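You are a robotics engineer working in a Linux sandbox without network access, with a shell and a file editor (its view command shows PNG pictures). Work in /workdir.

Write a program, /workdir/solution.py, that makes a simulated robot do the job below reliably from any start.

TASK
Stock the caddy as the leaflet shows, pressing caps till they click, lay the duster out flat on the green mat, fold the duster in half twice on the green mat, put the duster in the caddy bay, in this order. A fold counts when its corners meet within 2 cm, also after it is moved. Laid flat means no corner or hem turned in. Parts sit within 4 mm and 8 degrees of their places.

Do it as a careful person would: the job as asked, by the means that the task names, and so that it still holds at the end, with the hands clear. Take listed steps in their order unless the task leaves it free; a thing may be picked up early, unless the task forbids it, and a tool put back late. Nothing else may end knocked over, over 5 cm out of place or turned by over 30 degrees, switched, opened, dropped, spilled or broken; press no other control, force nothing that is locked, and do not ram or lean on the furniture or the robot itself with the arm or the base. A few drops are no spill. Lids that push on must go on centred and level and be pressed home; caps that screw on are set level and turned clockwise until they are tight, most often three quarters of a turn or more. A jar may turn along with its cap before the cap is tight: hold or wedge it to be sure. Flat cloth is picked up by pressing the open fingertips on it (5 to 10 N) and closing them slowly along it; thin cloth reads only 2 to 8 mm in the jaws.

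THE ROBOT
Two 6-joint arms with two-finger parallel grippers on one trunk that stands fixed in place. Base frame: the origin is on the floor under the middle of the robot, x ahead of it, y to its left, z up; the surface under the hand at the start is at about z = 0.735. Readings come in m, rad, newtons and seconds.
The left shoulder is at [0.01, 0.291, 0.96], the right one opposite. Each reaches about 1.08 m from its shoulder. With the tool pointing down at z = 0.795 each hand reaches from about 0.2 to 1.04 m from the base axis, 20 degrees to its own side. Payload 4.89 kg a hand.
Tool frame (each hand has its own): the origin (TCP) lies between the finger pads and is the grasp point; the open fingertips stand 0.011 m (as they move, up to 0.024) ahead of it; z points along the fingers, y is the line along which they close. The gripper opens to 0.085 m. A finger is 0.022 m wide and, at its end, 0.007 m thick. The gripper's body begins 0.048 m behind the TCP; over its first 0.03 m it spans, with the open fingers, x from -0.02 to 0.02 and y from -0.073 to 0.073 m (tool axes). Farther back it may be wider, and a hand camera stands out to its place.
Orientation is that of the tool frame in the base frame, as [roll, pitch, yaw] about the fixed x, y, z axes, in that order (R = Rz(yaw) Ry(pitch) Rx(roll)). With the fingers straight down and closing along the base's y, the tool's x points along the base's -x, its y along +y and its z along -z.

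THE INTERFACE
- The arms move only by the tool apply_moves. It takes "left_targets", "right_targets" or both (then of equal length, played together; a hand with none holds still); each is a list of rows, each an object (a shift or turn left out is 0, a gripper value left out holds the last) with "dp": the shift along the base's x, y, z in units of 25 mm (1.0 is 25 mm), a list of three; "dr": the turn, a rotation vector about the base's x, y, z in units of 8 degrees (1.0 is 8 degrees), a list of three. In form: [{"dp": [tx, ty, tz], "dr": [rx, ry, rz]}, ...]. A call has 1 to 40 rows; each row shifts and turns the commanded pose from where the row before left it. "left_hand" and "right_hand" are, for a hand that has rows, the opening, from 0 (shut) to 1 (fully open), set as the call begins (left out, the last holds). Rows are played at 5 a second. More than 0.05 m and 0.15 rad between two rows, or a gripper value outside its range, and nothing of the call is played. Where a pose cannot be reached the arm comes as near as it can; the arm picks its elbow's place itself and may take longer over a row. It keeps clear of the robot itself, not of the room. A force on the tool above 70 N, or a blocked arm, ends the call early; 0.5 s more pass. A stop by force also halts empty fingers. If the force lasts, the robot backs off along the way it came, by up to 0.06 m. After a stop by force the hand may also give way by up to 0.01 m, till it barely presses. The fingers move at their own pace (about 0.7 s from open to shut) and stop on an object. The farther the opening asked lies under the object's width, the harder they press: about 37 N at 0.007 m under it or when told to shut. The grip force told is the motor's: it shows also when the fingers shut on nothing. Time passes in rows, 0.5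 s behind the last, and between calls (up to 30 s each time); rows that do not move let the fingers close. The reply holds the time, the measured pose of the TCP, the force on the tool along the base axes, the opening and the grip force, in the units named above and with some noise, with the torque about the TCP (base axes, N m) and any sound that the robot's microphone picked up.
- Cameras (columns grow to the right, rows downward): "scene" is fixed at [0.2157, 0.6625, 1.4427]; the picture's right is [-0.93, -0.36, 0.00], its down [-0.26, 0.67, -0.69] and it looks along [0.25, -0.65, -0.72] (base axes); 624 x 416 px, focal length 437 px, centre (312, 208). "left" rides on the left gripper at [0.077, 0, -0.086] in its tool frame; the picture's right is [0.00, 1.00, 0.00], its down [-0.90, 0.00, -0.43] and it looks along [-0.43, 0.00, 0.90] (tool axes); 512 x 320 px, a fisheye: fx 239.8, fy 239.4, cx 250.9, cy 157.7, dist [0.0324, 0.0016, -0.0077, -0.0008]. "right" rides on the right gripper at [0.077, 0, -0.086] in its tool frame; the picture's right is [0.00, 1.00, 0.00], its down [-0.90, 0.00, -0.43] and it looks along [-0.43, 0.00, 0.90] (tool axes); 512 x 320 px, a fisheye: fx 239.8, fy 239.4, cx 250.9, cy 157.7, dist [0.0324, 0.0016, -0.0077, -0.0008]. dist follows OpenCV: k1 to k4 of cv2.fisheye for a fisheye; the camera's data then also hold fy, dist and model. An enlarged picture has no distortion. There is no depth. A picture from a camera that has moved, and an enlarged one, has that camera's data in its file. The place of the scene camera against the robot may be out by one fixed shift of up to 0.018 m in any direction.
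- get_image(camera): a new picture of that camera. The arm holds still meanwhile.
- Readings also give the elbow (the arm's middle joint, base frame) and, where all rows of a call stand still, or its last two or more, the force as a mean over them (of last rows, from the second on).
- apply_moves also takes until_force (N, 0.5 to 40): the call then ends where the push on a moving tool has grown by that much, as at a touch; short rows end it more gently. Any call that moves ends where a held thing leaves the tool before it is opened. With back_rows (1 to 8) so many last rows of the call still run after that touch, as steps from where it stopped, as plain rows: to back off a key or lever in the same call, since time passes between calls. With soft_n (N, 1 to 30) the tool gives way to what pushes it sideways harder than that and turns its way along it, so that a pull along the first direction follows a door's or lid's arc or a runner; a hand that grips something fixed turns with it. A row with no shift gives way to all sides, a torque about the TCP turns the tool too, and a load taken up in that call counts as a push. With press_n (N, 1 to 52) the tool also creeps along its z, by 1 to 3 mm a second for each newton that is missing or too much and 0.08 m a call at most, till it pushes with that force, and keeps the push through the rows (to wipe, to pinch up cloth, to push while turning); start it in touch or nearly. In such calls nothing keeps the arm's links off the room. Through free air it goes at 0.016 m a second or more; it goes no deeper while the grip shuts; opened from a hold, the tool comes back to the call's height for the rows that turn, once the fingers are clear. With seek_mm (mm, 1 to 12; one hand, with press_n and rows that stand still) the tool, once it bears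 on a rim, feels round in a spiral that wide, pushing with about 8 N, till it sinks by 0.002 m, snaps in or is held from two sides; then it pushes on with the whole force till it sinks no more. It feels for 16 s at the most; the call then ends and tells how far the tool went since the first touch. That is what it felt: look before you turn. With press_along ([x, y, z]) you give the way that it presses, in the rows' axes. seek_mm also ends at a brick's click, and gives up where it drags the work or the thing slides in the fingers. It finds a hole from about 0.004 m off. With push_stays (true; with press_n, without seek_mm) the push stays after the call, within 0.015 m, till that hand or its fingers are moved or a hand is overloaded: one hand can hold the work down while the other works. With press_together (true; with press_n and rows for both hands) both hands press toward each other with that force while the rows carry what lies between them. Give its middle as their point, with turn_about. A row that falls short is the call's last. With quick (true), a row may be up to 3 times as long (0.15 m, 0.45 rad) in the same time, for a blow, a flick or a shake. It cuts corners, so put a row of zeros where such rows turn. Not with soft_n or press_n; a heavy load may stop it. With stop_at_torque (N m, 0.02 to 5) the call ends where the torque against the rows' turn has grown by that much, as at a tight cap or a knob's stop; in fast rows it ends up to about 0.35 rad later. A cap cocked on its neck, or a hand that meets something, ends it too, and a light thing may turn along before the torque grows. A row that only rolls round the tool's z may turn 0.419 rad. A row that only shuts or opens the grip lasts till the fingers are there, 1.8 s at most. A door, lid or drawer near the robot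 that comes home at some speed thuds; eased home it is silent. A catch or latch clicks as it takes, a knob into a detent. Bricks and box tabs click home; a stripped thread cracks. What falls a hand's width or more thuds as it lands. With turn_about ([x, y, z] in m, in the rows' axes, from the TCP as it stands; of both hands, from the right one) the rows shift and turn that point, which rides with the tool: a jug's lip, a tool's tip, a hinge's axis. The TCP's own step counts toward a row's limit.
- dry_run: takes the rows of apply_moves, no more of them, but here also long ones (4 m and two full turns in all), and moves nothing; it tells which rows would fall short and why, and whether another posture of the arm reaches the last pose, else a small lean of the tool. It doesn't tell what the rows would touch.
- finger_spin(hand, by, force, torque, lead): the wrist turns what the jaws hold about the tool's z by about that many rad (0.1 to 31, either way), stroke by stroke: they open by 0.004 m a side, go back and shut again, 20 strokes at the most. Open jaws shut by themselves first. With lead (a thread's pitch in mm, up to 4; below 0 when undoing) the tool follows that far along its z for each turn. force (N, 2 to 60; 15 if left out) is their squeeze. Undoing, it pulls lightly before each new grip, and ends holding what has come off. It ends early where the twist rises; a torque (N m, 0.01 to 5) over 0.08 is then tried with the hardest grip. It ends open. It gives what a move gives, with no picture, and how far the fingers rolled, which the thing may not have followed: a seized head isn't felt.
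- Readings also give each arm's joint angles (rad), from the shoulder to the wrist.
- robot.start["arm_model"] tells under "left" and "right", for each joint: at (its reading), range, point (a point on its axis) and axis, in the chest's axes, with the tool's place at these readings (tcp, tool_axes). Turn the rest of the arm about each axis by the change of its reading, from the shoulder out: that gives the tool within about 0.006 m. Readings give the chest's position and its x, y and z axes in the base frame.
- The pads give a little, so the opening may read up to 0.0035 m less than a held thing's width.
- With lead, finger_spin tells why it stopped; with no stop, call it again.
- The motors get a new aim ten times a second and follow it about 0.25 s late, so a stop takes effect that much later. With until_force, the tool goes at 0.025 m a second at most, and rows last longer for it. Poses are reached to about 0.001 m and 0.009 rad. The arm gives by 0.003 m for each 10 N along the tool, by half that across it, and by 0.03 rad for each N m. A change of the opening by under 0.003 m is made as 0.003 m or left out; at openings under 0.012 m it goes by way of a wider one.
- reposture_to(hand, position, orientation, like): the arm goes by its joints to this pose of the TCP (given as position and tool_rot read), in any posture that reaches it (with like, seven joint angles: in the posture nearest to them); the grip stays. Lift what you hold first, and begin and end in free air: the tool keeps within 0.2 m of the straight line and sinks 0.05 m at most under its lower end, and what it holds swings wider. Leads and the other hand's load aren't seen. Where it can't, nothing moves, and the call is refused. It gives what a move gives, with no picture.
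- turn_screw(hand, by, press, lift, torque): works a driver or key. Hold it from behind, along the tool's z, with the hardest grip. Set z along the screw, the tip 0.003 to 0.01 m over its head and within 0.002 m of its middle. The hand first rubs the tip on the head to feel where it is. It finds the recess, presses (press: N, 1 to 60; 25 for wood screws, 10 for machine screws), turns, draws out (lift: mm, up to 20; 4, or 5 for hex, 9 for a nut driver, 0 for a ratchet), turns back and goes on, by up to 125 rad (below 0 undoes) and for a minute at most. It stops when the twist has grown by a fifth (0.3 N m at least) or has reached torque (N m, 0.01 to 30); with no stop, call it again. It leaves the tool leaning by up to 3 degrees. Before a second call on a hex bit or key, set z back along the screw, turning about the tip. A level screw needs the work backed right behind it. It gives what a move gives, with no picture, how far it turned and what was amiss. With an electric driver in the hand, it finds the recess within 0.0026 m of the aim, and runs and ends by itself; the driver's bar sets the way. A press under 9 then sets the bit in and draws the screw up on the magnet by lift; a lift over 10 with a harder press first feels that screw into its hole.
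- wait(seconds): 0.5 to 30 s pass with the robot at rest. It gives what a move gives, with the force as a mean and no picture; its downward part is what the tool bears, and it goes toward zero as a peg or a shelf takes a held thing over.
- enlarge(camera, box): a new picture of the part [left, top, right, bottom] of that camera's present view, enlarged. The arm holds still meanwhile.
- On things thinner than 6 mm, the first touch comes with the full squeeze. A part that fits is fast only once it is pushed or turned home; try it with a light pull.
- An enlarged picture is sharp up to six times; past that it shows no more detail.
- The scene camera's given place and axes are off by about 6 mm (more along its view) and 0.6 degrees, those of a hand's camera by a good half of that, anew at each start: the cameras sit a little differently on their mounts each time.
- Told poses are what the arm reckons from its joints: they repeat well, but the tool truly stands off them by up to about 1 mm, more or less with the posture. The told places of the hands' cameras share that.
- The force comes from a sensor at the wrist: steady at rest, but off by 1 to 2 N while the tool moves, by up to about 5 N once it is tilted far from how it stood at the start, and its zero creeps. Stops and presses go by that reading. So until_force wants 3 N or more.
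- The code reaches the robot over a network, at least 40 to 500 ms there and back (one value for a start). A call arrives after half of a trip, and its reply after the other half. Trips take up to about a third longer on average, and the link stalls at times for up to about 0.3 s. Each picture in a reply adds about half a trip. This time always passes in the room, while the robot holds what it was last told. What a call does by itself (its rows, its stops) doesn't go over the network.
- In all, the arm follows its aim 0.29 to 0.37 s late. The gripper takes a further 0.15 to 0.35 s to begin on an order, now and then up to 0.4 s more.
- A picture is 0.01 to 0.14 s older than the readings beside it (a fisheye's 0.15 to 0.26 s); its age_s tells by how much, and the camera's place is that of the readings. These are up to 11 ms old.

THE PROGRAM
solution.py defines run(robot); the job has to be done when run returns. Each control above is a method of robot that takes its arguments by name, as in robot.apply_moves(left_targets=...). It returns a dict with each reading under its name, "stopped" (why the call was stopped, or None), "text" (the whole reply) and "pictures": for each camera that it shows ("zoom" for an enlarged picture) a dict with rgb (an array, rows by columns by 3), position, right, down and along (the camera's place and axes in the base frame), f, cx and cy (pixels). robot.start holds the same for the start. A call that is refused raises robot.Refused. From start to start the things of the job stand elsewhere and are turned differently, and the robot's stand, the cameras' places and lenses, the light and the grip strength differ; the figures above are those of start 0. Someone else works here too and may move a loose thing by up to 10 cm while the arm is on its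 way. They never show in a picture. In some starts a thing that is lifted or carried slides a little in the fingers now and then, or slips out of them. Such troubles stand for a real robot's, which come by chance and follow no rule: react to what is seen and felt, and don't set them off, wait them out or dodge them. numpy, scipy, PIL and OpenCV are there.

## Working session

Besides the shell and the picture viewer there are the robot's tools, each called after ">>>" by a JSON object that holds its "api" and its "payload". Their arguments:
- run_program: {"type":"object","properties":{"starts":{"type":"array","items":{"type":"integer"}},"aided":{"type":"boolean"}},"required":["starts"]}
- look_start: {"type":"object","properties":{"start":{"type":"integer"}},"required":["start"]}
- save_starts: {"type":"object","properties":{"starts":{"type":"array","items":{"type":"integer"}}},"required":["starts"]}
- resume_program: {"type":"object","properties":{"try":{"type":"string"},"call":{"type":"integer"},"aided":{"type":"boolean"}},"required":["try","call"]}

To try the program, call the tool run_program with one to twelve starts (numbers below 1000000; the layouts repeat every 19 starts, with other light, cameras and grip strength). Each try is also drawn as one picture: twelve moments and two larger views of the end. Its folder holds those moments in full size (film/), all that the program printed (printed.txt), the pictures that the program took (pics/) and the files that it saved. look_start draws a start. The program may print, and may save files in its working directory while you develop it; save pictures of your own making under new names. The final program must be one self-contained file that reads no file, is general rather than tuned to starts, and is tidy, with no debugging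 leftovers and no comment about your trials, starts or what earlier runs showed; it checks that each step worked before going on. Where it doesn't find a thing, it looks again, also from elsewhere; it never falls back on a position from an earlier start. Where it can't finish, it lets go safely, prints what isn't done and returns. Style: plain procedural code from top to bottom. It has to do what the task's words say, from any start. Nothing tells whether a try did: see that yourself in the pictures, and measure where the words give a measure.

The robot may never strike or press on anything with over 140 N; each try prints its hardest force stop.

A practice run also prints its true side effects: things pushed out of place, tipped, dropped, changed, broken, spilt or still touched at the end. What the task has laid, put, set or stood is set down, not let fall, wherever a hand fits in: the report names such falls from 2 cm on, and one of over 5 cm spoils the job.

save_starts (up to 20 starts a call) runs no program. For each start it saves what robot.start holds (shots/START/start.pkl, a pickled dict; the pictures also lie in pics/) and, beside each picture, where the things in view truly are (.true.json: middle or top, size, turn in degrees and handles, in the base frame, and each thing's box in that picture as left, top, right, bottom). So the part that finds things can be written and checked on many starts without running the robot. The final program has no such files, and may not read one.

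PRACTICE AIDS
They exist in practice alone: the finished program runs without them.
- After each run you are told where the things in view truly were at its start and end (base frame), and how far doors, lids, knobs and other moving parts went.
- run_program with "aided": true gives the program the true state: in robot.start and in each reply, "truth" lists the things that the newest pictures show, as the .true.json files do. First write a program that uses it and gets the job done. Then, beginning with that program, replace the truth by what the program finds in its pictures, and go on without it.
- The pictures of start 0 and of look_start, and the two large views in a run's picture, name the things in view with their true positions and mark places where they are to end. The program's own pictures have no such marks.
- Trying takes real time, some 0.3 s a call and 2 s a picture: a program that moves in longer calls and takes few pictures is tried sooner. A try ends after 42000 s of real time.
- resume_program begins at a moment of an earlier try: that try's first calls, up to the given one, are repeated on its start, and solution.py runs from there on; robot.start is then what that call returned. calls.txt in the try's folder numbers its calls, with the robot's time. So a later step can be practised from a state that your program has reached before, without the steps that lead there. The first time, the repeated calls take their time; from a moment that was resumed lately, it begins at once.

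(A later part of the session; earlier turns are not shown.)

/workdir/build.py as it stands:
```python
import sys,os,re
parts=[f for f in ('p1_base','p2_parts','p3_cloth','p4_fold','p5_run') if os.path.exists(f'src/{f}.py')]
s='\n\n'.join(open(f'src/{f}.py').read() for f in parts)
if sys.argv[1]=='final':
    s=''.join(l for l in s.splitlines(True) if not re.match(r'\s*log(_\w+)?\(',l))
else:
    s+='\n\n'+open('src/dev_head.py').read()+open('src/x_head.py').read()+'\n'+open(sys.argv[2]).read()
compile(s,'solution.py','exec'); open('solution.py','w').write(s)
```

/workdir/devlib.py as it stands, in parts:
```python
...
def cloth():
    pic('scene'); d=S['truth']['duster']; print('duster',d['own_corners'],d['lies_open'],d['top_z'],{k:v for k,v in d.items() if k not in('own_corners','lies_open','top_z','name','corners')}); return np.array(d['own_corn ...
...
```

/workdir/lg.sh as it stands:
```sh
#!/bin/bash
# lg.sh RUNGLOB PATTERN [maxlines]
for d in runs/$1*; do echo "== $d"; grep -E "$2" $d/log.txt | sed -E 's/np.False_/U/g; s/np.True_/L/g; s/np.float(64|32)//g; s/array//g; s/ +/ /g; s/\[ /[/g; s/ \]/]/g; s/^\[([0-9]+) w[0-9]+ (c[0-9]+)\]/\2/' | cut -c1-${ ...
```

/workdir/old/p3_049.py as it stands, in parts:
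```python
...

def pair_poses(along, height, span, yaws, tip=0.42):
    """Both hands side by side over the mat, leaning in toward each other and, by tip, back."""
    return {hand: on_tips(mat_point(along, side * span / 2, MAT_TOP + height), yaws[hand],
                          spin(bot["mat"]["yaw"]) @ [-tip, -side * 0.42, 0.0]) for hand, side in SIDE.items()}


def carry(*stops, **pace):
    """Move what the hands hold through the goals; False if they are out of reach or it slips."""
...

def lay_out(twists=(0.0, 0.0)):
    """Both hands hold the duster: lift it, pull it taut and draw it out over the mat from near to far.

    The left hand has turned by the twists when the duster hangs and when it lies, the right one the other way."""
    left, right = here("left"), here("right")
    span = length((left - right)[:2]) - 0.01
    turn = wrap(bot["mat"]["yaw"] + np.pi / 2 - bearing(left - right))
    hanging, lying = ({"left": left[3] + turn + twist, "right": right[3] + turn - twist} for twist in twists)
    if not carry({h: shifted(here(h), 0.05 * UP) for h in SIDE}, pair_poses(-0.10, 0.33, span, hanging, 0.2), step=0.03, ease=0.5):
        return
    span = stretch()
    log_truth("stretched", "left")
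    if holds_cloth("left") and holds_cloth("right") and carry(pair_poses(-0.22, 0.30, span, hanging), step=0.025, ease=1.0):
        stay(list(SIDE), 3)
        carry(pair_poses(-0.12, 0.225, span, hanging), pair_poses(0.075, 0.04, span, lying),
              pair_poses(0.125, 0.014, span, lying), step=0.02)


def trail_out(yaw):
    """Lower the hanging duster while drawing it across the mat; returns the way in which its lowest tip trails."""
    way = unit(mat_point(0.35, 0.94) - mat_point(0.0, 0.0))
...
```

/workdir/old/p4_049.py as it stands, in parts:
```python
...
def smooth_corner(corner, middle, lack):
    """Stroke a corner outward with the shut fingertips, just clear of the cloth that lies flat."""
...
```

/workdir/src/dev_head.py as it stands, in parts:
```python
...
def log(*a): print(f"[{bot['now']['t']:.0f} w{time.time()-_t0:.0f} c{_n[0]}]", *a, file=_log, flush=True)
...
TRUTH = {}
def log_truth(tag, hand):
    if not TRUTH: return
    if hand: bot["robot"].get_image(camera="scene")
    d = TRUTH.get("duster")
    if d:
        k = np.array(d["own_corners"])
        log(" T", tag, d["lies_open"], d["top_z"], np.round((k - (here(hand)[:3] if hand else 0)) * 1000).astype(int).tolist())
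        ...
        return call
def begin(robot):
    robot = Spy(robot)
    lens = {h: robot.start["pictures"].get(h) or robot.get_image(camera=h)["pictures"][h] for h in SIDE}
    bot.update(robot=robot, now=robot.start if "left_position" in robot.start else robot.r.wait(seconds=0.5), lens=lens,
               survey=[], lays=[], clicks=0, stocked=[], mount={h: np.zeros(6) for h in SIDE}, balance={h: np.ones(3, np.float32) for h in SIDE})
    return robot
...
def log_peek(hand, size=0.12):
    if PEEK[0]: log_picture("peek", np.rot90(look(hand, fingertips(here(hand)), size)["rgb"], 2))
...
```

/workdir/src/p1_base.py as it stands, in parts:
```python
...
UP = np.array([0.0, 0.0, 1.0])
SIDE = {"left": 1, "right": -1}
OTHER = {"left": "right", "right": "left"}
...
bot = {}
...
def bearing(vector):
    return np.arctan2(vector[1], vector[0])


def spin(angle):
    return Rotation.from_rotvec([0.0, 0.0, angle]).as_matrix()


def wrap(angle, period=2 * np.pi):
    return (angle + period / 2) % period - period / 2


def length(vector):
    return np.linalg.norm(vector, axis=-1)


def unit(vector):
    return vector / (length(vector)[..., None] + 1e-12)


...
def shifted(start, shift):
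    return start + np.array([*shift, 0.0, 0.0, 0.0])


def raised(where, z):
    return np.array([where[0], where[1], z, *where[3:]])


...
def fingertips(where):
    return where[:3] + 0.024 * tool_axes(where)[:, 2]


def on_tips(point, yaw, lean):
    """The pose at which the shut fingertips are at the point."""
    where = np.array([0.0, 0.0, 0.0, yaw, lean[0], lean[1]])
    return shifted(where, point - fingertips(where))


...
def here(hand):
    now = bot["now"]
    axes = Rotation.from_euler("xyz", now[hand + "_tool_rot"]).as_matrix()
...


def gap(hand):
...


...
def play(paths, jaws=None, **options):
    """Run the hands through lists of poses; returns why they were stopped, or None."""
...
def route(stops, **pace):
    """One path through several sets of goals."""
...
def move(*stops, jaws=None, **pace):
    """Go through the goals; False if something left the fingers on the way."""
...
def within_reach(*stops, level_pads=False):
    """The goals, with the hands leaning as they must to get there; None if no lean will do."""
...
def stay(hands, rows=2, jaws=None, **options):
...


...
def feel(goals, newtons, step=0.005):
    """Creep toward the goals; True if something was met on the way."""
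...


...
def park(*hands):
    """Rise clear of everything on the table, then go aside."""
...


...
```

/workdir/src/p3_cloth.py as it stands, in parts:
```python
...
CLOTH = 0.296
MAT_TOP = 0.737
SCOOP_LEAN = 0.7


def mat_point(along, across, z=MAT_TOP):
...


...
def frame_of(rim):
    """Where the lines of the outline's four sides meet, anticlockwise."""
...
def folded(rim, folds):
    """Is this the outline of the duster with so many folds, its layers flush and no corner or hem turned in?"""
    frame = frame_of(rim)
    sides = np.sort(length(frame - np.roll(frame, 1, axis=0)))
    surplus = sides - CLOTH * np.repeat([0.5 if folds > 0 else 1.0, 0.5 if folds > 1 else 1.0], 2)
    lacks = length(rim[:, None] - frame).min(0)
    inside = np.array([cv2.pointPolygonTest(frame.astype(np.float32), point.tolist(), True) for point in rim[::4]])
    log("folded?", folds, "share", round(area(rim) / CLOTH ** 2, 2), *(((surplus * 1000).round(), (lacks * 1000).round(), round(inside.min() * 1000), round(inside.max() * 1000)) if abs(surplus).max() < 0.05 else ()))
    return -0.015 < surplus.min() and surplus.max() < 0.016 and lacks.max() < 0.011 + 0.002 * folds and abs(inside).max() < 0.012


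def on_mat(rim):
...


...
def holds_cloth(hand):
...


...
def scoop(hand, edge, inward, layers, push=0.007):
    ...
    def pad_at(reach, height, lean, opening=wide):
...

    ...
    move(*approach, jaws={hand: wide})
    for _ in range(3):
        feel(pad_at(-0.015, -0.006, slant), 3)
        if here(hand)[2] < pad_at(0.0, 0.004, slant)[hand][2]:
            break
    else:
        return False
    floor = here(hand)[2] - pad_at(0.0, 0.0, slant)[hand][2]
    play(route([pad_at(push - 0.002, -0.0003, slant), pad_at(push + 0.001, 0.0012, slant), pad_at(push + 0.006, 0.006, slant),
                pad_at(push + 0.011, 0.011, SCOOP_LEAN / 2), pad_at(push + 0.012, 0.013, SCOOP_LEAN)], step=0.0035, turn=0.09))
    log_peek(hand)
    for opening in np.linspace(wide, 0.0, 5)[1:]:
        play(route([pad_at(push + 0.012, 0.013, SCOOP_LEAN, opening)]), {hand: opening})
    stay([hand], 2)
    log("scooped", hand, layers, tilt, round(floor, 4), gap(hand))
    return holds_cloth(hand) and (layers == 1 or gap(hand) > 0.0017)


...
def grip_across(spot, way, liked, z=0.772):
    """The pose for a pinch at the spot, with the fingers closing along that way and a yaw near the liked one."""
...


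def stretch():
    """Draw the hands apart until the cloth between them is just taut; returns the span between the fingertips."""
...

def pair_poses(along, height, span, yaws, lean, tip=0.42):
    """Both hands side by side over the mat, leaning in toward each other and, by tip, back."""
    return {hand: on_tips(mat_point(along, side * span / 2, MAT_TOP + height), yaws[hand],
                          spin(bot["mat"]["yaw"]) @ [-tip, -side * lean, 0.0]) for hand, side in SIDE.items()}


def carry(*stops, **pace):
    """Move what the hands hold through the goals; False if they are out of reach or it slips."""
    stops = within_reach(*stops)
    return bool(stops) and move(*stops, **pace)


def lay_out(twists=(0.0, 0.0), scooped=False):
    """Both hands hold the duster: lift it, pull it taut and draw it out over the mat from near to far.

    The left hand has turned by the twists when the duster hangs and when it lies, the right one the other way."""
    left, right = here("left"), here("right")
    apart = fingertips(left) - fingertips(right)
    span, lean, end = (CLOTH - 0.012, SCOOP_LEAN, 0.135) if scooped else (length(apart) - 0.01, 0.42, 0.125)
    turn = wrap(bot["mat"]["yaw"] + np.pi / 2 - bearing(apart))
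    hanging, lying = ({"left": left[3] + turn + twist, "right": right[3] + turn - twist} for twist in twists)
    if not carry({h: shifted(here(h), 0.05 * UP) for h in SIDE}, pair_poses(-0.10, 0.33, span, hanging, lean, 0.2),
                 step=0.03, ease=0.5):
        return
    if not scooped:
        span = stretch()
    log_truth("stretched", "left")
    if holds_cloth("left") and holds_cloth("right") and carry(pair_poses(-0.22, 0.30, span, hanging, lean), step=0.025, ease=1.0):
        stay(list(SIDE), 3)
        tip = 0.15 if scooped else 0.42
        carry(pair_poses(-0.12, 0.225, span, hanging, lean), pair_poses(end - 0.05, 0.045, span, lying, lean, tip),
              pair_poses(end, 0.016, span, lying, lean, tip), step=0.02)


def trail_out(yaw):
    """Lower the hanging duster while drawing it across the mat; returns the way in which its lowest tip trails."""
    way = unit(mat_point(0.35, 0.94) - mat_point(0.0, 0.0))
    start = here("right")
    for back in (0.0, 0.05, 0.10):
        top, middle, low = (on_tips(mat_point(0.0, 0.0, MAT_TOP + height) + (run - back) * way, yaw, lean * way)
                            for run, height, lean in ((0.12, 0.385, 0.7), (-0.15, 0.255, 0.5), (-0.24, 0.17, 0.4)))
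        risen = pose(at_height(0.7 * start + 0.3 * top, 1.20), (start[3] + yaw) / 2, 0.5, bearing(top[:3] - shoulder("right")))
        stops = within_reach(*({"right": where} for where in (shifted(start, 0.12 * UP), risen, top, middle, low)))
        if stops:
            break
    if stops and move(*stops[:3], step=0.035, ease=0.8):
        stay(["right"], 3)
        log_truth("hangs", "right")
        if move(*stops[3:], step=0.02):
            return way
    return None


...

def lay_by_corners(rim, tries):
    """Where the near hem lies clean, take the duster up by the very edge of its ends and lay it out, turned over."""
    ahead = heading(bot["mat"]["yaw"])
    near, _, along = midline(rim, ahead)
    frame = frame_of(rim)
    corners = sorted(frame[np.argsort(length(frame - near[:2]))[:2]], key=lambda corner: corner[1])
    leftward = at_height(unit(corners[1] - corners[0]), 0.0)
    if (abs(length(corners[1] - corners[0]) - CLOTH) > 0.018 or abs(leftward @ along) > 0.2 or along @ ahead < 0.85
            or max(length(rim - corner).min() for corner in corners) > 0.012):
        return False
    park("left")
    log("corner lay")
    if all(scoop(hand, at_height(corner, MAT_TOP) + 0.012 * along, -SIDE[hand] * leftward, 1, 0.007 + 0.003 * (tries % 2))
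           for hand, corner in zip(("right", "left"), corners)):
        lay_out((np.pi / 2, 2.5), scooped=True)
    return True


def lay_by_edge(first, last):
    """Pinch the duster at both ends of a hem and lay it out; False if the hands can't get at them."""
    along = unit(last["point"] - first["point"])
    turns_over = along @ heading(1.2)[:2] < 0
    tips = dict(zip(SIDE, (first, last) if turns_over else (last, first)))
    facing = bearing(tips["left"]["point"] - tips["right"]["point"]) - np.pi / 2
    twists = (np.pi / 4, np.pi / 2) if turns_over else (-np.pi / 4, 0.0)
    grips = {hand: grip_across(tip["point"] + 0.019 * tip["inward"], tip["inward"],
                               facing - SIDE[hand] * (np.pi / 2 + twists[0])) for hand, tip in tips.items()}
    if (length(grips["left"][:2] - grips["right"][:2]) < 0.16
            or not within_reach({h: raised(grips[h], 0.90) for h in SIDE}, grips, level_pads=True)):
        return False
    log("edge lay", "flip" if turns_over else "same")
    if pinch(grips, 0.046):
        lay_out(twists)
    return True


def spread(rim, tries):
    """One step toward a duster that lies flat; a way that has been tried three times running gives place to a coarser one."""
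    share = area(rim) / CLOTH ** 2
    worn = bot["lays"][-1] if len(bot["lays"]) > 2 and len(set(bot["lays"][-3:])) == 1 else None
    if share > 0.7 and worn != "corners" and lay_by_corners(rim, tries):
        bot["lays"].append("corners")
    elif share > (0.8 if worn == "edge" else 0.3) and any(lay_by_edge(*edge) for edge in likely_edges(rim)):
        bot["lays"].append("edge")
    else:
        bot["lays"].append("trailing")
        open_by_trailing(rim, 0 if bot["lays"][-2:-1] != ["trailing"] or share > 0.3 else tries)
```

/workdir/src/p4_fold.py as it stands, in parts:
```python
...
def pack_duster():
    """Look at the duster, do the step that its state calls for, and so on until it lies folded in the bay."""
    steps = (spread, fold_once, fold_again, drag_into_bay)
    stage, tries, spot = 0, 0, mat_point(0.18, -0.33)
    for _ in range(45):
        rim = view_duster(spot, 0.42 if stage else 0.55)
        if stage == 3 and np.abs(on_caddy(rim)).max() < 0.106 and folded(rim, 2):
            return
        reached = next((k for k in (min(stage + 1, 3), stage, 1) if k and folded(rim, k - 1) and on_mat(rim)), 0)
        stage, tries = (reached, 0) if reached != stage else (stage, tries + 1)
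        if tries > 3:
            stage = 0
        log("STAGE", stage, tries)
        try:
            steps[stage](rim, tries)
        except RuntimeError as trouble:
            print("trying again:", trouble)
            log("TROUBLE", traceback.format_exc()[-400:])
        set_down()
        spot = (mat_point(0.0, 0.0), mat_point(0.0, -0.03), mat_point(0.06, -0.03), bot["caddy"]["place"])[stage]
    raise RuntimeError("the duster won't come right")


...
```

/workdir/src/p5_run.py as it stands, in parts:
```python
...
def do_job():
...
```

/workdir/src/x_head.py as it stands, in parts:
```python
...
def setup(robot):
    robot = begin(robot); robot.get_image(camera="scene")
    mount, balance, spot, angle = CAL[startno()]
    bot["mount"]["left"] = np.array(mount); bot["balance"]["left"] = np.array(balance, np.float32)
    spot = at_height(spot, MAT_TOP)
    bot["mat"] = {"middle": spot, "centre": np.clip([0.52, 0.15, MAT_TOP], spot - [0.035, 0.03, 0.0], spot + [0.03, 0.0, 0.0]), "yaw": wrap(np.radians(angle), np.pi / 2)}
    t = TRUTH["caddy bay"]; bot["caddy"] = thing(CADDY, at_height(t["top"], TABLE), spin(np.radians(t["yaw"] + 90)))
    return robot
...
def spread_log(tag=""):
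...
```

```bash
cd /workdir && python3 - <<'E'
p='src/p3_cloth.py'; s=open(p).read()
old=s[s.index("    play(route([pad_at(push - 0.002, -0.0003, slant)"):s.index("    log_peek(hand)\n    for opening in np.linspace(wide")]
new='''    play(route([pad_at(push, 0.0, slant)], step=0.004), press_n=3)
    play(route([pad_at(push + 0.006, 0.006, slant), pad_at(push + 0.011, 0.011, SCOOP_LEAN / 2),
                pad_at(push + 0.012, 0.013, SCOOP_LEAN)], step=0.003, turn=0.09))
'''
s=s.replace(old,new)
s=s.replace("    return holds_cloth(hand) and (layers == 1 or gap(hand) > 0.0017)","    return holds_cloth(hand) and gap(hand) > 0.0017")
old=s[s.index("def pair_poses("):s.index("def carry(")]
new='''def pair_poses(along, height, span, yaws, tip=0.42):
    """Both hands side by side over the mat, leaning in toward each other and, by tip, back."""
    return {hand: on_tips(mat_point(along, side * span / 2, MAT_TOP + height), yaws[hand],
                          spin(bot["mat"]["yaw"]) @ [-tip, -side * 0.42, 0.0]) for hand, side in SIDE.items()}


'''
s=s.replace(old,new)
old=s[s.index("def lay_out("):s.index("def trail_out(")]
new='''def lay_out(twists=(0.0, 0.0)):
    """Both hands hold the duster: lift it, pull it taut and draw it out over the mat from near to far.

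    The left hand has turned by the twists when the duster hangs and when it lies, the right one the other way."""
    left, right = here("left"), here("right")
    apart = fingertips(left) - fingertips(right)
    turn = wrap(bot["mat"]["yaw"] + np.pi / 2 - bearing(apart))
    hanging, lying = ({"left": left[3] + turn + twist, "right": right[3] + turn - twist} for twist in twists)
    if not carry({h: shifted(here(h), 0.05 * UP) for h in SIDE}, pair_poses(-0.10, 0.33, length(apart) - 0.01, hanging, 0.2),
                 step=0.03, ease=0.5):
        return
    span = stretch()
    log_truth("stretched", "left")
    if holds_cloth("left") and holds_cloth("right") and carry(pair_poses(-0.22, 0.30, span, hanging), step=0.025, ease=1.0):
        stay(list(SIDE), 3)
        carry(pair_poses(-0.12, 0.225, span, hanging), pair_poses(0.075, 0.045, span, lying),
              pair_poses(0.125, 0.016, span, lying), step=0.02)


'''
s=s.replace(old,new)
old=s[s.index("def lay_by_corners("):s.index("def lay_by_edge(")]
new='''def smooth_corner(rim):
    """Where the duster lies square but for a corner, stroke that outward with a pad just clear of the flat cloth."""
    frame = frame_of(rim)
    lacks = length(rim[:, None] - frame).min(0)
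    if np.abs(length(frame - np.roll(frame, 1, axis=0)) - CLOTH).max() > 0.022 or not CORNER_LACK < lacks.max() < 0.06:
        return False
    corner, middle = frame[np.argmax(lacks)], frame.mean(0)
    hand = "left" if corner[1] > middle[1] else "right"
    out = unit(corner - middle)
    first, last = (grip_across(corner - back * out, out, -SIDE[hand] * 0.6) for back in (lacks.max() + 0.005, -0.03))
    stops = within_reach(*({hand: where} for where in (raised(first, 0.88), first, last)), level_pads=True)
    if not stops:
        return False
    park(OTHER[hand])
    move(*stops[:2], jaws={hand: 0.045})
    feel({hand: raised(here(hand), 0.752)}, 3)
    low = shifted(here(hand), 0.0065 * UP)
    log("wipe", hand, round(lacks.max(), 3), here(hand)[2].round(4))
    play(route([{hand: low}, {hand: raised(stops[2][hand], low[2])}, {hand: raised(stops[2][hand], 0.79)}], step=0.008))
    move({hand: raised(here(hand), 0.88)})
    return True


'''
s=s.replace(old,new)
s=s.replace("SCOOP_LEAN = 0.7\n","SCOOP_LEAN = 0.7\nCORNER_LACK = 0.014\n")
s=s.replace("lacks.max() < 0.011 + 0.002 * folds","lacks.max() < CORNER_LACK")
s=s.replace('''    if share > 0.7 and worn != "corners" and lay_by_corners(rim, tries):
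        bot["lays"].append("corners")''','''    if share > 0.85 and worn != "corner" and on_mat(rim) and smooth_corner(rim):
        bot["lays"].append("corner")''')
open(p,'w').write(s)
p='src/dev_head.py'; s=open(p).read()
s=s.replace("def begin(robot):","def dev_begin(robot):")
open(p,'w').write(s)
p='src/x_head.py'; s=open(p).read()
s=s.replace("robot = begin(robot)","robot = dev_begin(robot)")
open(p,'w').write(s)
p='src/p4_fold.py'; s=open(p).read()
s=s.replace('''        log("STAGE", stage, tries)\n''','''        log_stage(stage, tries)\n''')
open(p,'w').write(s)
open('src/dev_head.py','a').write('''STEPS = [0]
def log_stage(stage, tries):
    STEPS[0] += 1; log("STAGE", stage, tries)
    if STEPS[0] > bot.get("most", 99): raise KeyError("enough")
''')
E
cat > src/m_full.py <<'E'
def run(robot):
    robot = dev_begin(robot); bot["most"] = 14
    try:
        do_job(); log("DONE")
    except Exception:
        log("FAILED", traceback.format_exc()[-600:])
    if TRUTH: robot.get_image(camera="scene"); spread_log()
E
python3 build.py dev src/m_full.py; nproc
```

```text
2
```

>>> {"api": "run_program", "payload": {"starts": [0,13,6,3,16,10], "aided": true}}

```text
start 0: the program ran to its end; ended at 183 s after 154 calls; force stops 0; side effects: kit bottle is still touched; kit bottle cap is still touched; picture: runs/054_start0/film.png
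truly, at the start (base frame, m): cleaning caddy middle [0.417, -0.156, 0.748], turned -88.0 degrees; cleaner bottle middle [0.706, -0.31, 0.779], turned -120.0 degrees; swab tube middle [0.391, -0.35, 0.77], turned -94.0 degrees; dusting brush middle [0.513, -0.306, 0.775], turned -5.0 degrees; air blower middle [0.398, -0.481, 0.787], turned 50.0 degrees; bottle cap middle [0.591, -0.359, 0.747], turned 0.0 degrees; tube cap middle [0.521, -0.357, 0.745], turned -156.0 degrees; brush cap middle [0.323, -0.324, 0.749], turned 140.0 degrees; duster middle [0.694, -0.178, 0.755], its own corners [[0.612, -0.231, 0.739], [0.607, -0.146, 0.741], [0.744, -0.201, 0.755], [0.746, -0.27, 0.736]], 21% lying open; green mat top [0.458, 0.171, 0.737], turned -86.0 degrees; caddy bay top [0.393, -0.156, 0.741], turned -88.0 degrees; radio housing middle [0.563, -0.574, 0.795], turned -86.0 degrees; short antenna middle [0.628, -0.499, 0.784], turned 94.0 degrees; channel knob middle [0.46, -0.531, 0.745], turned 94.0 degrees; antenna holder middle [0.628, -0.499, 0.747], turned -86.0 degrees; volume knob middle [0.435, -0.612, 0.743], turned 94.0 degrees
truly, at the end (base frame, m): cleaning caddy middle [0.417, -0.156, 0.748], turned -88.0 degrees; cleaner bottle middle [0.516, -0.078, 0.785], turned -83.0 degrees; swab tube middle [0.391, -0.35, 0.77], turned -94.0 degrees; dusting brush middle [0.513, -0.306, 0.775], turned -5.0 degrees; air blower middle [0.398, -0.481, 0.787], turned 50.0 degrees; bottle cap middle [0.518, -0.085, 0.875], turned 9.0 degrees; tube cap middle [0.521, -0.357, 0.745], turned -156.0 degrees; brush cap middle [0.323, -0.324, 0.749], turned 140.0 degrees; duster middle [0.694, -0.178, 0.755], its own corners [[0.612, -0.231, 0.739], [0.607,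 -0.146, 0.741], [0.744, -0.201, 0.755], [0.746, -0.27, 0.736]], 21% lying open; green mat top [0.458, 0.171, 0.737], turned -86.0 degrees; caddy bay top [0.393, -0.156, 0.741], turned -88.0 degrees; red tape gun middle [0.407, 0.482, 0.764], turned 14.0 degrees; leaflet middle [0.796, 0.153, 0.868], turned -86.0 degrees; spares carton right top flap middle [0.468, 0.703, 0.74], turned to -0.0 degrees (shut 90.0, open 0.0); spares carton right wall middle [0.378, 0.697, 0.74], turned to 2.0 degrees (shut 90.0, open 0.0); spares carton back top flap middle [0.47, 0.738, 0.747], turned to 0.0 degrees (shut 90.0, open 0.0)
truly, parts that move: spares carton right top flap turns from 90 (shut) to 0 (open) degrees: -0 at the start, -0 to -0 on the way, -0 at the end; spares carton back top flap turns from 90 (shut) to 0 (open) degrees: 0 at the start, 0 to 0 on the way, 0 at the end; spares carton right wall turns from 90 (shut) to 0 (open) degrees: 2 at the start, 2 to 2 on the way, 2 at the end; spares carton back wall turns from 90 (shut) to 0 (open) degrees: 178 at the start, 178 to 178 on the way, 178 at the end

start 13: the program ran to its end; ended at 985 s after 633 calls; force stops 0; side effects: none; picture: runs/054_start13/film.png
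truly, at the start (base frame, m): cleaning caddy middle [0.543, 0.019, 0.749], turned -172.0 degrees; cleaner bottle middle [0.684, -0.173, 0.779], turned -92.0 degrees; swab tube middle [0.467, -0.287, 0.77], turned -89.0 degrees; dusting brush middle [0.835, -0.236, 0.775], turned 44.0 degrees; air blower middle [0.563, -0.196, 0.787], turned 171.0 degrees; bottle cap middle [0.6, -0.303, 0.747], turned -79.0 degrees; tube cap middle [0.436, -0.193, 0.745], turned -112.0 degrees; brush cap middle [0.824, -0.129, 0.749], turned 153.0 degrees; duster middle [0.834, -0.021, 0.755], its own corners [[0.775, -0.066, 0.736], [0.749, 0.004, 0.756], [0.92, 0.01, 0.736], [0.901, -0.074, 0.743]], 23% lying open; green mat top [0.612, 0.288, 0.737], turned -84.0 degrees; caddy bay top [0.54, 0.043, 0.742], turned -172.0 degrees; channel knob middle [0.636, -0.413, 0.745], turned 96.0 degrees; short antenna middle [0.803, -0.377, 0.784], turned 96.0 degrees; radio housing middle [0.74, -0.453, 0.795], turned -84.0 degrees; antenna holder middle [0.803, -0.377, 0.747], turned -84.0 degrees; volume knob middle [0.614, -0.496, 0.743], turned 96.0 degrees
truly, at the end (base frame, m): cleaning caddy middle [0.58, -0.159, 0.748], turned -144.0 degrees; cleaner bottle middle [0.699, -0.197, 0.785], turned -109.0 degrees; swab tube middle [0.66, -0.225, 0.776], turned -64.0 degrees; dusting brush middle [0.625, -0.25, 0.781], turned 76.0 degrees; air blower middle [0.584, -0.279, 0.793], turned -162.0 degrees; bottle cap middle [0.699, -0.197, 0.826], turned -41.0 degrees; tube cap middle [0.66, -0.225, 0.807], turned 179.0 degrees; brush cap middle [0.625, -0.25, 0.807], turned 74.0 degrees; duster middle [0.596, 0.247, 0.741], its own corners [[0.707, 0.392, 0.751], [0.718, 0.154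, 0.763], [0.495, 0.236, 0.738], [0.42, 0.345, 0.743]], 76% lying open; green mat top [0.612, 0.288, 0.737], turned -84.0 degrees; caddy bay top [0.565, -0.139, 0.741], turned -144.0 degrees; leaflet middle [0.953, 0.281, 0.868], turned -84.0 degrees; red tape gun middle [0.551, 0.597, 0.764], turned 16.0 degrees; spares carton right top flap middle [0.606, 0.82, 0.74], turned to -0.0 degrees (shut 90.0, open 0.0)
truly, parts that move: spares carton right bottom flap turns from 90 (shut) to 0 (open) degrees: -0 at the start, -0 to -0 on the way, -0 at the end; spares carton right wall turns from 90 (shut) to 0 (open) degrees: 2 at the start, 2 to 2 on the way, 2 at the end; spares carton back bottom flap turns from 90 (shut) to 0 (open) degrees: 0 at the start, 0 to 0 on the way, 0 at the end; spares carton back wall turns from 90 (shut) to 0 (open) degrees: 178 at the start, 178 to 178 on the way, 178 at the end; spares carton right top flap turns from 90 (shut) to 0 (open) degrees: -0 at the start, -0 to -0 on the way, -0 at the end; spares carton back top flap turns from 90 (shut) to 0 (open) degrees: 0 at the start, 0 to 0 on the way, 0 at the end

start 6: the program ran to its end; ended at 1647 s after 993 calls; force stops 0; side effects: none; picture: runs/054_start6/film.png
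truly, at the start (base frame, m): cleaning caddy middle [0.45, 0.02, 0.749], turned 1.0 degrees; cleaner bottle middle [0.683, -0.187, 0.779], turned 134.0 degrees; swab tube middle [0.416, -0.159, 0.77], turned -113.0 degrees; dusting brush middle [0.42, -0.247, 0.775], turned 179.0 degrees; air blower middle [0.491, -0.188, 0.787], turned -41.0 degrees; bottle cap middle [0.605, -0.207, 0.747], turned 1.0 degrees; tube cap middle [0.619, -0.076, 0.745], turned 112.0 degrees; brush cap middle [0.729, -0.095, 0.749], turned 32.0 degrees; duster middle [0.709, 0.032, 0.755], its own corners [[0.651, -0.014, 0.736], [0.624, 0.056, 0.756], [0.795, 0.064, 0.736], [0.777, -0.02, 0.743]], 23% lying open; green mat top [0.484, 0.338, 0.737], turned -84.0 degrees; caddy bay top [0.45, -0.005, 0.742], turned 1.0 degrees; short antenna middle [0.683, -0.324, 0.784], turned 96.0 degrees; radio housing middle [0.621, -0.401, 0.795], turned -84.0 degrees; leaflet middle [0.825, 0.335, 0.868], turned -84.0 degrees; antenna holder middle [0.683, -0.324, 0.747], turned -84.0 degrees; channel knob middle [0.516, -0.363, 0.745], turned 96.0 degrees
truly, at the end (base frame, m): cleaning caddy middle [0.462, -0.109, 0.748], turned 116.0 degrees; cleaner bottle middle [0.403, -0.219, 0.785], turned -166.0 degrees; swab tube middle [0.382, -0.176, 0.776], turned -120.0 degrees; dusting brush middle [0.363, -0.136, 0.781], turned -72.0 degrees; air blower middle [0.341, -0.092, 0.793], turned 28.0 degrees; bottle cap middle [0.403, -0.219, 0.826], turned 154.0 degrees; tube cap middle [0.382, -0.176, 0.807], turned -175.0 degrees; brush cap middle [0.363, -0.136, 0.807], turned 82.0 degrees; duster middle [0.612, 0.297, 0.743], its own corners [[0.622, 0.489, 0.738], [0.494, 0.301, 0.752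], [0.695, 0.135, 0.762], [0.506, 0.277, 0.747]], 42% lying open; green mat top [0.484, 0.338, 0.737], turned -84.0 degrees; caddy bay top [0.484, -0.098, 0.741], turned 116.0 degrees; radio housing middle [0.621, -0.401, 0.795], turned -84.0 degrees; volume knob middle [0.495, -0.445, 0.743], turned 96.0 degrees; channel knob middle [0.516, -0.363, 0.745], turned 96.0 degrees; short antenna middle [0.683, -0.324, 0.784], turned 96.0 degrees; antenna holder middle [0.683, -0.324, 0.747], turned -84.0 degrees
truly, parts that move: spares carton right top flap turns from 90 (shut) to 0 (open) degrees: -0 at the start, -0 to -0 on the way, -0 at the end; spares carton back top flap turns from 90 (shut) to 0 (open) degrees: 0 at the start, 0 to 0 on the way, 0 at the end; spares carton right wall turns from 90 (shut) to 0 (open) degrees: 2 at the start, 2 to 2 on the way, 2 at the end; spares carton right bottom flap turns from 90 (shut) to 0 (open) degrees: -0 at the start, -0 to -0 on the way, -0 at the end

start 3: the program ran to its end; ended at 1198 s after 843 calls; force stops 0; side effects: none; picture: runs/054_start3/film.png
truly, at the start (base frame, m): cleaning caddy middle [0.483, -0.076, 0.749], turned -8.0 degrees; cleaner bottle middle [0.679, -0.266, 0.779], turned 90.0 degrees; swab tube middle [0.621, -0.363, 0.77], turned -79.0 degrees; dusting brush middle [0.394, -0.436, 0.775], turned -48.0 degrees; air blower middle [0.46, -0.406, 0.787], turned -134.0 degrees; bottle cap middle [0.475, -0.286, 0.747], turned 101.0 degrees; tube cap middle [0.686, -0.358, 0.745], turned 106.0 degrees; brush cap middle [0.829, -0.255, 0.749], turned -89.0 degrees; duster middle [0.73, -0.116, 0.755], its own corners [[0.672, -0.162, 0.736], [0.645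, -0.092, 0.756], [0.816, -0.084, 0.736], [0.798, -0.168, 0.743]], 23% lying open; green mat top [0.505, 0.19, 0.737], turned -84.0 degrees; caddy bay top [0.48, -0.1, 0.742], turned -8.0 degrees; channel knob middle [0.536, -0.51, 0.745], turned 96.0 degrees; radio housing middle [0.641, -0.549, 0.795], turned -84.0 degrees; short antenna middle [0.703, -0.472, 0.784], turned 96.0 degrees; volume knob middle [0.515, -0.593, 0.743], turned 96.0 degrees; antenna holder middle [0.703, -0.472, 0.747], turned -84.0 degrees
truly, at the end (base frame, m): cleaning caddy middle [0.48, -0.254, 0.748], turned 116.0 degrees; cleaner bottle middle [0.422, -0.365, 0.785], turned -121.0 degrees; swab tube middle [0.4, -0.322, 0.776], turned 44.0 degrees; dusting brush middle [0.381, -0.283, 0.781], turned 84.0 degrees; air blower middle [0.359, -0.238, 0.793], turned -1.0 degrees; bottle cap middle [0.422, -0.365, 0.826], turned -76.0 degrees; tube cap middle [0.4, -0.322, 0.807], turned -107.0 degrees; brush cap middle [0.381, -0.283, 0.807], turned -47.0 degrees; duster middle [0.488, 0.116, 0.738], its own corners [[0.642, -0.017, 0.745], [0.614, 0.261, 0.757], [0.331, 0.251, 0.746], [0.369, -0.019, 0.738]], 100% lying open; green mat top [0.505, 0.19, 0.737], turned -84.0 degrees; caddy bay top [0.502, -0.244, 0.741], turned 116.0 degrees; channel knob middle [0.536, -0.51, 0.745], turned 96.0 degrees; radio housing middle [0.641, -0.549, 0.795], turned -84.0 degrees; volume knob middle [0.515, -0.593, 0.743], turned 96.0 degrees; short antenna middle [0.703, -0.472, 0.784], turned 96.0 degrees; antenna holder middle [0.703, -0.472, 0.747], turned -84.0 degrees
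truly, parts that move: spares carton right wall turns from 90 (shut) to 0 (open) degrees: 2 at the start, 2 to 2 on the way, 2 at the end; spares carton right top flap turns from 90 (shut) to 0 (open) degrees: -0 at the start, -0 to -0 on the way, -0 at the end; spares carton back wall turns from 90 (shut) to 0 (open) degrees: 178 at the start, 178 to 178 on the way, 178 at the end; spares carton back top flap turns from 90 (shut) to 0 (open) degrees: 0 at the start, 0 to 0 on the way, 0 at the end

start 16: the program ran to its end; ended at 1194 s after 796 calls; force stops 0; side effects: none; picture: runs/054_start16/film.png
truly, at the start (base frame, m): cleaning caddy middle [0.445, -0.045, 0.749], turned -131.0 degrees; cleaner bottle middle [0.32, -0.412, 0.779], turned -7.0 degrees; swab tube middle [0.314, -0.276, 0.77], turned 110.0 degrees; dusting brush middle [0.401, -0.341, 0.775], turned -1.0 degrees; air blower middle [0.781, -0.395, 0.787], turned 36.0 degrees; bottle cap middle [0.494, -0.422, 0.747], turned -166.0 degrees; tube cap middle [0.39, -0.429, 0.745], turned 147.0 degrees; brush cap middle [0.514, -0.288, 0.749], turned -146.0 degrees; duster middle [0.692, -0.175, 0.754], its own corners [[0.586, -0.208, 0.748], [0.606, -0.134, 0.751], [0.77, -0.174, 0.736], [0.746, -0.242, 0.738]], 23% lying open; green mat top [0.533, 0.199, 0.737], turned -95.0 degrees; caddy bay top [0.427, -0.029, 0.742], turned -131.0 degrees; short antenna middle [0.596, -0.49, 0.784], turned 85.0 degrees; radio housing middle [0.52, -0.553, 0.795], turned -95.0 degrees; antenna holder middle [0.596, -0.49, 0.747], turned -95.0 degrees; channel knob middle [0.425, -0.495, 0.745], turned 85.0 degrees; volume knob middle [0.388, -0.571, 0.743], turned 85.0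 degrees
truly, at the end (base frame, m): cleaning caddy middle [0.416, -0.236, 0.748], turned -155.0 degrees; cleaner bottle middle [0.527, -0.295, 0.785], turned 42.0 degrees; swab tube middle [0.484, -0.316, 0.776], turned 121.0 degrees; dusting brush middle [0.444, -0.334, 0.781], turned 33.0 degrees; air blower middle [0.398, -0.355, 0.793], turned 70.0 degrees; bottle cap middle [0.527, -0.295, 0.826], turned -65.0 degrees; tube cap middle [0.484, -0.316, 0.807], turned -140.0 degrees; brush cap middle [0.444, -0.334, 0.807], turned 172.0 degrees; duster middle [0.524, 0.15, 0.739], its own corners [[0.376, 0.011, 0.738], [0.653, 0.014, 0.746], [0.675, 0.292, 0.738], [0.386, 0.292, 0.747]], 99% lying open; green mat top [0.533, 0.199, 0.737], turned -95.0 degrees; caddy bay top [0.406, -0.214, 0.741], turned -155.0 degrees; radio housing middle [0.52, -0.553, 0.795], turned -95.0 degrees; short antenna middle [0.596, -0.49, 0.784], turned 85.0 degrees; channel knob middle [0.425, -0.495, 0.745], turned 85.0 degrees; antenna holder middle [0.596, -0.49, 0.747], turned -95.0 degrees; volume knob middle [0.388, -0.571, 0.743], turned 85.0 degrees
truly, parts that move: spares carton right bottom flap turns from 90 (shut) to 0 (open) degrees: -0 at the start, -0 to -0 on the way, -0 at the end; spares carton right wall turns from 90 (shut) to 0 (open) degrees: 2 at the start, 2 to 2 on the way, 2 at the end; spares carton back bottom flap turns from 90 (shut) to 0 (open) degrees: 0 at the start, 0 to 0 on the way, 0 at the end; spares carton back wall turns from 90 (shut) to 0 (open) degrees: 178 at the start, 178 to 178 on the way, 178 at the end; spares carton right top flap turns from 90 (shut) to 0 (open) degrees: -0 at the start, -0 to -0 on the way, -0 at the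 end; spares carton back top flap turns from 90 (shut) to 0 (open) degrees: 0 at the start, 0 to 0 on the way, 0 at the end

start 10: the program ran to its end; ended at 1578 s after 886 calls; force stops 0; side effects: none; picture: runs/054_start10/film.png
truly, at the start (base frame, m): cleaning caddy middle [0.559, -0.126, 0.749], turned -173.0 degrees; cleaner bottle middle [0.831, -0.364, 0.779], turned -97.0 degrees; swab tube middle [0.428, -0.458, 0.77], turned 99.0 degrees; dusting brush middle [0.749, -0.344, 0.775], turned 35.0 degrees; air blower middle [0.669, -0.457, 0.787], turned 7.0 degrees; bottle cap middle [0.688, -0.343, 0.747], turned 108.0 degrees; tube cap middle [0.62, -0.521, 0.745], turned -6.0 degrees; brush cap middle [0.437, -0.565, 0.749], turned 157.0 degrees; duster middle [0.78, -0.197, 0.755], its own corners [[0.716, -0.236, 0.736], [0.698, -0.163, 0.756], [0.869, -0.175, 0.736], [0.841, -0.257, 0.743]], 23% lying open; green mat top [0.593, 0.134, 0.737], turned -91.0 degrees; caddy bay top [0.556, -0.102, 0.742], turned -173.0 degrees; channel knob middle [0.541, -0.566, 0.745], turned 89.0 degrees; radio housing middle [0.64, -0.617, 0.795], turned -91.0 degrees; short antenna middle [0.711, -0.548, 0.784], turned 89.0 degrees; volume knob middle [0.51, -0.646, 0.743], turned 89.0 degrees; antenna holder middle [0.711, -0.548, 0.747], turned -91.0 degrees
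truly, at the end (base frame, m): cleaning caddy middle [0.511, -0.304, 0.748], turned -151.0 degrees; cleaner bottle middle [0.626, -0.356, 0.785], turned -96.0 degrees; swab tube middle [0.584, -0.379, 0.776], turned -170.0 degrees; dusting brush middle [0.545, -0.4, 0.781], turned 69.0 degrees; air blower middle [0.501, -0.426, 0.793], turned 53.0 degrees; bottle cap middle [0.626, -0.356, 0.826], turned 142.0 degrees; tube cap middle [0.584, -0.379, 0.807], turned 105.0 degrees; brush cap middle [0.545, -0.4, 0.807], turned -130.0 degrees; duster middle [0.569, 0.131, 0.739], its own corners [[0.712, 0.272, 0.741], [0.686, -0.002, 0.749], [0.415, -0.004, 0.738], [0.447, 0.273, 0.754]], 96% lying open; green mat top [0.593, 0.134, 0.737], turned -91.0 degrees; caddy bay top [0.499, -0.283, 0.741], turned -151.0 degrees; channel knob middle [0.541, -0.566, 0.745], turned 89.0 degrees; radio housing middle [0.64, -0.617, 0.795], turned -91.0 degrees; short antenna middle [0.711, -0.548, 0.784], turned 89.0 degrees; volume knob middle [0.51, -0.646, 0.743], turned 89.0 degrees
truly, parts that move: spares carton right bottom flap turns from 90 (shut) to 0 (open) degrees: -0 at the start, -0 to -0 on the way, -0 at the end; spares carton back bottom flap turns from 90 (shut) to 0 (open) degrees: 0 at the start, 0 to 0 on the way, 0 at the end; spares carton right wall turns from 90 (shut) to 0 (open) degrees: 2 at the start, 2 to 2 on the way, 2 at the end; spares carton back wall turns from 90 (shut) to 0 (open) degrees: 178 at the start, 178 to 178 on the way, 178 at the end; spares carton right top flap turns from 90 (shut) to 0 (open) degrees: -0 at the start, -0 to -0 on the way, -0 at the end; spares carton back top flap turns from 90 (shut) to 0 (open) degrees: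 0 at the start, 0 to 0 on the way, 0 at the end
```

```bash
cd /workdir; W=130 ./lg.sh 054 'STAGE|FAILED|Error|DONE|SPREAD|TROUBLE' 18 | tr '\n' ';' | sed 's/==/\n==/g; s/STAGE/S/g'
```

```text
== runs/054_start0;c153 FAILED Traceback (most recent call last):; do_job(); log("DONE"); raise RuntimeError(f"the {name} won't go into its place");RuntimeError: the bottle cap won't go into its place;c154 SPREAD 186 [85, 148, 72, 140] [[-65, -19, -4], [-70, 66, -2], [67, 11, 12], [69, -58, -7]];
== runs/054_start10;c467 S 0 3;c497 S 0 4;c509 S 1 0;c532 S 2 0;c566 S 0 0;c611 S 0 1;c656 S 0 2;c701 S 0 3;c735 S 0 4;c785 S 0 5;c825 S 0 6;c855 S 0 7;c885 S 0 8;c885 FAILED Traceback (most recent call last):; do_job(); log("DONE"); if STEPS[0] > bot.get("most", 99): raise KeyError("enough");KeyError: 'enough';c886 SPREAD 405 [275, 271, 279, 265] [[147, 137, -4], [121, -137, 4], [-150, -139, -7], [-118, 138, 9]];
== runs/054_start13;c372 S 0 1;c418 S 0 2;c463 S 0 3;c530 S 0 4;c601 S 0 5;c632 FAILED ~~~~~~~~~~~^^; raise RuntimeError("a hand can't get to where it is needed");RuntimeError: a hand can't get to where it is needed;c633 SPREAD 355 [239, 239, 132, 291] [[122, 110, 2], [133, -128, 14], [-90, -46, -11], [-165, 63, -6]];
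== runs/054_start16;c496 S 0 3;c536 S 0 4;c566 S 1 0;c601 S 0 0;c622 S 0 1;c652 S 0 2;c664 S 0 3;c676 S 0 4;c688 S 0 5;c718 S 0 6;c730 S 1 0;c765 S 0 0;c795 S 0 1;c795 FAILED Traceback (most recent call last):; do_job(); log("DONE"); if STEPS[0] > bot.get("most", 99): raise KeyError("enough");KeyError: 'enough';c796 SPREAD 410 [277, 279, 289, 281] [[-146, -141, -4], [131, -138, 4], [153, 140, -4], [-136, 140, 5]];
== runs/054_start3;c511 S 0 3;c571 S 0 4;c626 S 0 5;c656 S 0 6;c696 S 0 7;c708 S 0 8;c720 S 0 9;c755 S 0 10;c776 S 0 11;c806 S 0 12;c818 S 0 13;c830 S 0 14;c842 S 0 15;c842 FAILED Traceback (most recent call last):; do_job(); log("DONE"); if STEPS[0] > bot.get("most", 99): raise KeyError("enough");KeyError: 'enough';c843 SPREAD 411 [280, 283, 273, 273] [[153, -136, -2], [125, 142, 10], [-158, 132, -1], [-120, -138, -9]];
== runs/054_start6;c447 S 0 3;c497 S 0 4;c532 S 0 5;c567 S 0 6;c592 S 0 7;c654 S 0 8;c704 S 0 9;c725 S 0 10;c770 S 0 11;c815 S 0 12;c860 S 0 13;c921 S 0 14;c992 S 0 15;c992 FAILED Traceback (most recent call last):; do_job(); log("DONE"); if STEPS[0] > bot.get("most", 99): raise KeyError("enough");KeyError: 'enough';c993 SPREAD 362 [228, 261, 237, 242] [[43, 188, -12], [-85, 1, 2], [116, -165, 12], [-73, -23, -3]];
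```

```bash
cd /workdir; W=150 ./lg.sh 054_start16 'STAGE|folded|T view|wipe|lay|pinched|span|scoop|STOP|TROUBLE' 80 | sed 's/, /,/g'; ls runs/054_start16/plan* | tr '\n' ' ' | sed 's/runs.054_start16.//g'
```

```text
== runs/054_start16
c478 pinched ['left'] [0.0023] [0.7639]
c481 span 0.278 [-0.8 0. -0.2] [1.9 1.9 0.3] 0.0023 0.0016
c496 T view 0.51 0.767 [[487,104,744],[545,-15,736],[467,216,754],[648,323,738]]
c496 folded? 0 share 0.5
c496 folded? 0 share 0.5
c496 STAGE 0 3
c507 edge lay flip
c518 pinched ['right','left'] [0.0023,0.0021] [0.7647,0.7638]
c521 span 0.202 [-0.2 -1.7 0.1] [1.3 2.8 0.2] 0.0021 0.0023
c536 T view 0.92 0.757 [[376,13,755],[620,82,739],[685,268,738],[393,293,739]]
c536 folded? 0 share 0.92 [-36. 1. 2. 2.] [17. 28. 4. 3.] -12 24
c536 folded? 0 share 0.92 [-36. 1. 2. 2.] [17. 28. 4. 3.] -12 24
c536 STAGE 0 4
c537 edge lay flip
c548 pinched ['right','left'] [0.0021,0.0029] [0.7638,0.765]
c551 span 0.258 [-0.7 0.8 -0.5] [1.5 1.1 0.3] 0.0029 0.0021
c566 T view 0.99 0.752 [[657,14,738],[363,48,738],[396,335,751],[677,301,749]]
c566 folded? 0 share 0.99 [-3. -1. -1. 1.] [6. 1. 9. 3.] -2 6
c566 STAGE 1 0
c577 pinched ['right','left'] [0.0023,0.0023] [0.7642,0.7646]
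c595 T view 0.92 0.756 [[661,29,738],[364,58,738],[393,320,751],[673,287,747]]
c601 T view 0.92 0.756 [[661,29,738],[364,58,738],[393,320,751],[673,287,747]]
c601 folded? 1 share 0.91
c601 folded? 0 share 0.91 [-25. -24. -2. 1.] [4. 5. 10. 3.] -3 10
c601 folded? 0 share 0.91 [-25. -24. -2. 1.] [4. 5. 10. 3.] -3 10
c601 STAGE 0 0
c602 edge lay same
c613 STOP stopped in row 1 (left hand): the held thing left the tool; the commanded pose is now the measured one
c613 pinched ['right','left'] [0.0023,0.0] [0.7642,0.7653]
c622 T view 0.92 0.754 [[650,32,738],[369,60,738],[393,320,751],[673,287,748]]
c622 folded? 0 share 0.92 [-22. -20. -3. 3.] [15. 10. 12. 2.] -2 9
c622 folded? 0 share 0.92 [-22. -20. -3. 3.] [15. 10. 12. 2.] -2 9
c622 STAGE 0 1
c623 edge lay flip
c634 pinched ['right','left'] [0.0029,0.0021] [0.7635,0.7661]
c637 span 0.242 [-0.8 0. -0.3] [1.4 2.9 -0.3] 0.0021 0.0029
c652 T view 0.98 0.749 [[379,10,742],[651,19,749],[673,294,738],[384,292,745]]
c652 folded? 0 share 0.98 [-3. 0. 1. 1.] [7. 24. 3. 12.] -2 16
c652 folded? 0 share 0.98 [-3. 0. 1. 1.] [7. 24. 3. 12.] -2 16
c652 STAGE 0 2
c656 wipe right 0.024 0.76
c664 T view 0.99 0.748 [[379,10,742],[659,9,743],[673,294,738],[384,292,745]]
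c664 folded? 0 share 0.99 [-3. 1. 1. 3.] [7. 17. 3. 12.] -2 12
c664 folded? 0 share 0.99 [-3. 1. 1. 3.] [7. 17. 3. 12.] -2 12
c664 STAGE 0 3
c668 wipe right 0.017 0.7603
c676 T view 0.99 0.748 [[379,10,742],[659,9,743],[673,294,738],[384,292,745]]
c676 folded? 0 share 0.99 [-3. 1. 1. 3.] [7. 18. 3. 12.] -2 12
c676 folded? 0 share 0.99 [-3. 1. 1. 3.] [7. 18. 3. 12.] -2 12
c676 STAGE 0 4
c680 wipe right 0.018 0.7598
c688 T view 0.99 0.748 [[400,-9,742],[675,-11,739],[694,272,738],[408,272,745]]
c688 folded? 0 share 0.98 [-4. -0. 0. 1.] [6. 22. 4. 12.] -2 15
c688 folded? 0 share 0.98 [-4. -0. 0. 1.] [6. 22. 4. 12.] -2 15
c688 STAGE 0 5
c689 edge lay flip
c700 pinched ['right','left'] [0.0021,0.0029] [0.7637,0.764]
c703 span 0.255 [-1.2 -0.3 -0.2] [1.5 3.4 0.6] 0.0029 0.0021
c718 T view 0.98 0.751 [[651,20,750],[371,54,745],[397,336,750],[659,283,751]]
c718 folded? 0 share 0.98 [-4. -1. -1. 0.] [12. 3. 32. 2.] -2 22
c718 folded? 0 share 0.98 [-4. -1. -1. 0.] [12. 3. 32. 2.] -2 22
c718 STAGE 0 6
c722 wipe left 0.032 0.7601
c730 T view 0.99 0.754 [[651,20,750],[371,54,745],[397,336,750],[679,297,752]]
c730 folded? 0 share 0.99 [-4. -1. -1. 0.] [12. 3. 11. 2.] -2 8
c730 STAGE 1 0
c741 pinched ['right','left'] [0.0023,0.0023] [0.7646,0.7646]
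c759 T view 0.9 0.755 [[655,33,747],[372,67,746],[393,324,749],[675,285,753]]
c765 T view 0.9 0.755 [[655,33,747],[372,67,746],[393,324,749],[675,285,753]]
c765 folded? 1 share 0.91
c765 folded? 0 share 0.91
c765 folded? 0 share 0.91
c765 STAGE 0 0
c766 edge lay flip
c777 pinched ['right','left'] [0.0023,0.0021] [0.7646,0.7647]
c780 span 0.242 [-1.1 1.8 -0.4] [1.7 1.6 0.7] 0.0016 0.0023
c795 T view 0.99 0.752 [[376,11,738],[653,14,746],[675,292,738],[386,292,747]]
c795 folded? 0 share 0.99 [-4. 1. 1. 4.] [4. 26. 2. 13.] -2 17
c795 folded? 0 share 0.99 [-4. 1. 1. 4.] [4. 26. 2. 13.] -2 17
c795 STAGE 0 1
plan_388.png plan_410.png plan_421.png plan_446.png plan_467.png plan_496.png plan_536.png plan_566.png plan_595.png plan_601.png plan_622.png plan_652.png plan_664.png plan_676.png plan_688.png plan_718.png plan_730.png plan_759.png plan_765.png plan_795.png 
```

```bash
cd /workdir && cat > plans.py <<'E'
import sys,glob,re,cv2,numpy as np
# plans.py cols size RUN[:from-to] ... -> v/b.png : cropped plan views
cols,size=int(sys.argv[1]),int(sys.argv[2]); tiles=[]
for a in sys.argv[3:]:
    r,_,rg=a.partition(':'); lo,hi=(map(int,rg.split('-')) if rg else (0,99999))
    fs=sorted(glob.glob(f'runs/{r}/plan_*.png'),key=lambda f:int(re.findall(r'(\d+)\.png',f)[0]))
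    for f in fs:
        n=int(re.findall(r'(\d+)\.png',f)[0])
        if not lo<=n<=hi: continue
        im=cv2.resize(cv2.imread(f)[70:530,70:530],(size,size),interpolation=cv2.INTER_AREA)
        cv2.putText(im,f"{r.split('start')[1]}:{n}",(3,14),0,0.5,(255,255,255),1); tiles.append(im)
while len(tiles)%cols: tiles.append(np.zeros_like(tiles[0]))
cv2.imwrite('v/b.png',np.vstack([np.hstack(tiles[i:i+cols]) for i in range(0,len(tiles),cols)]))
E
python3 plans.py 7 240 054_start16 054_start10
```

```text
(no output)
```

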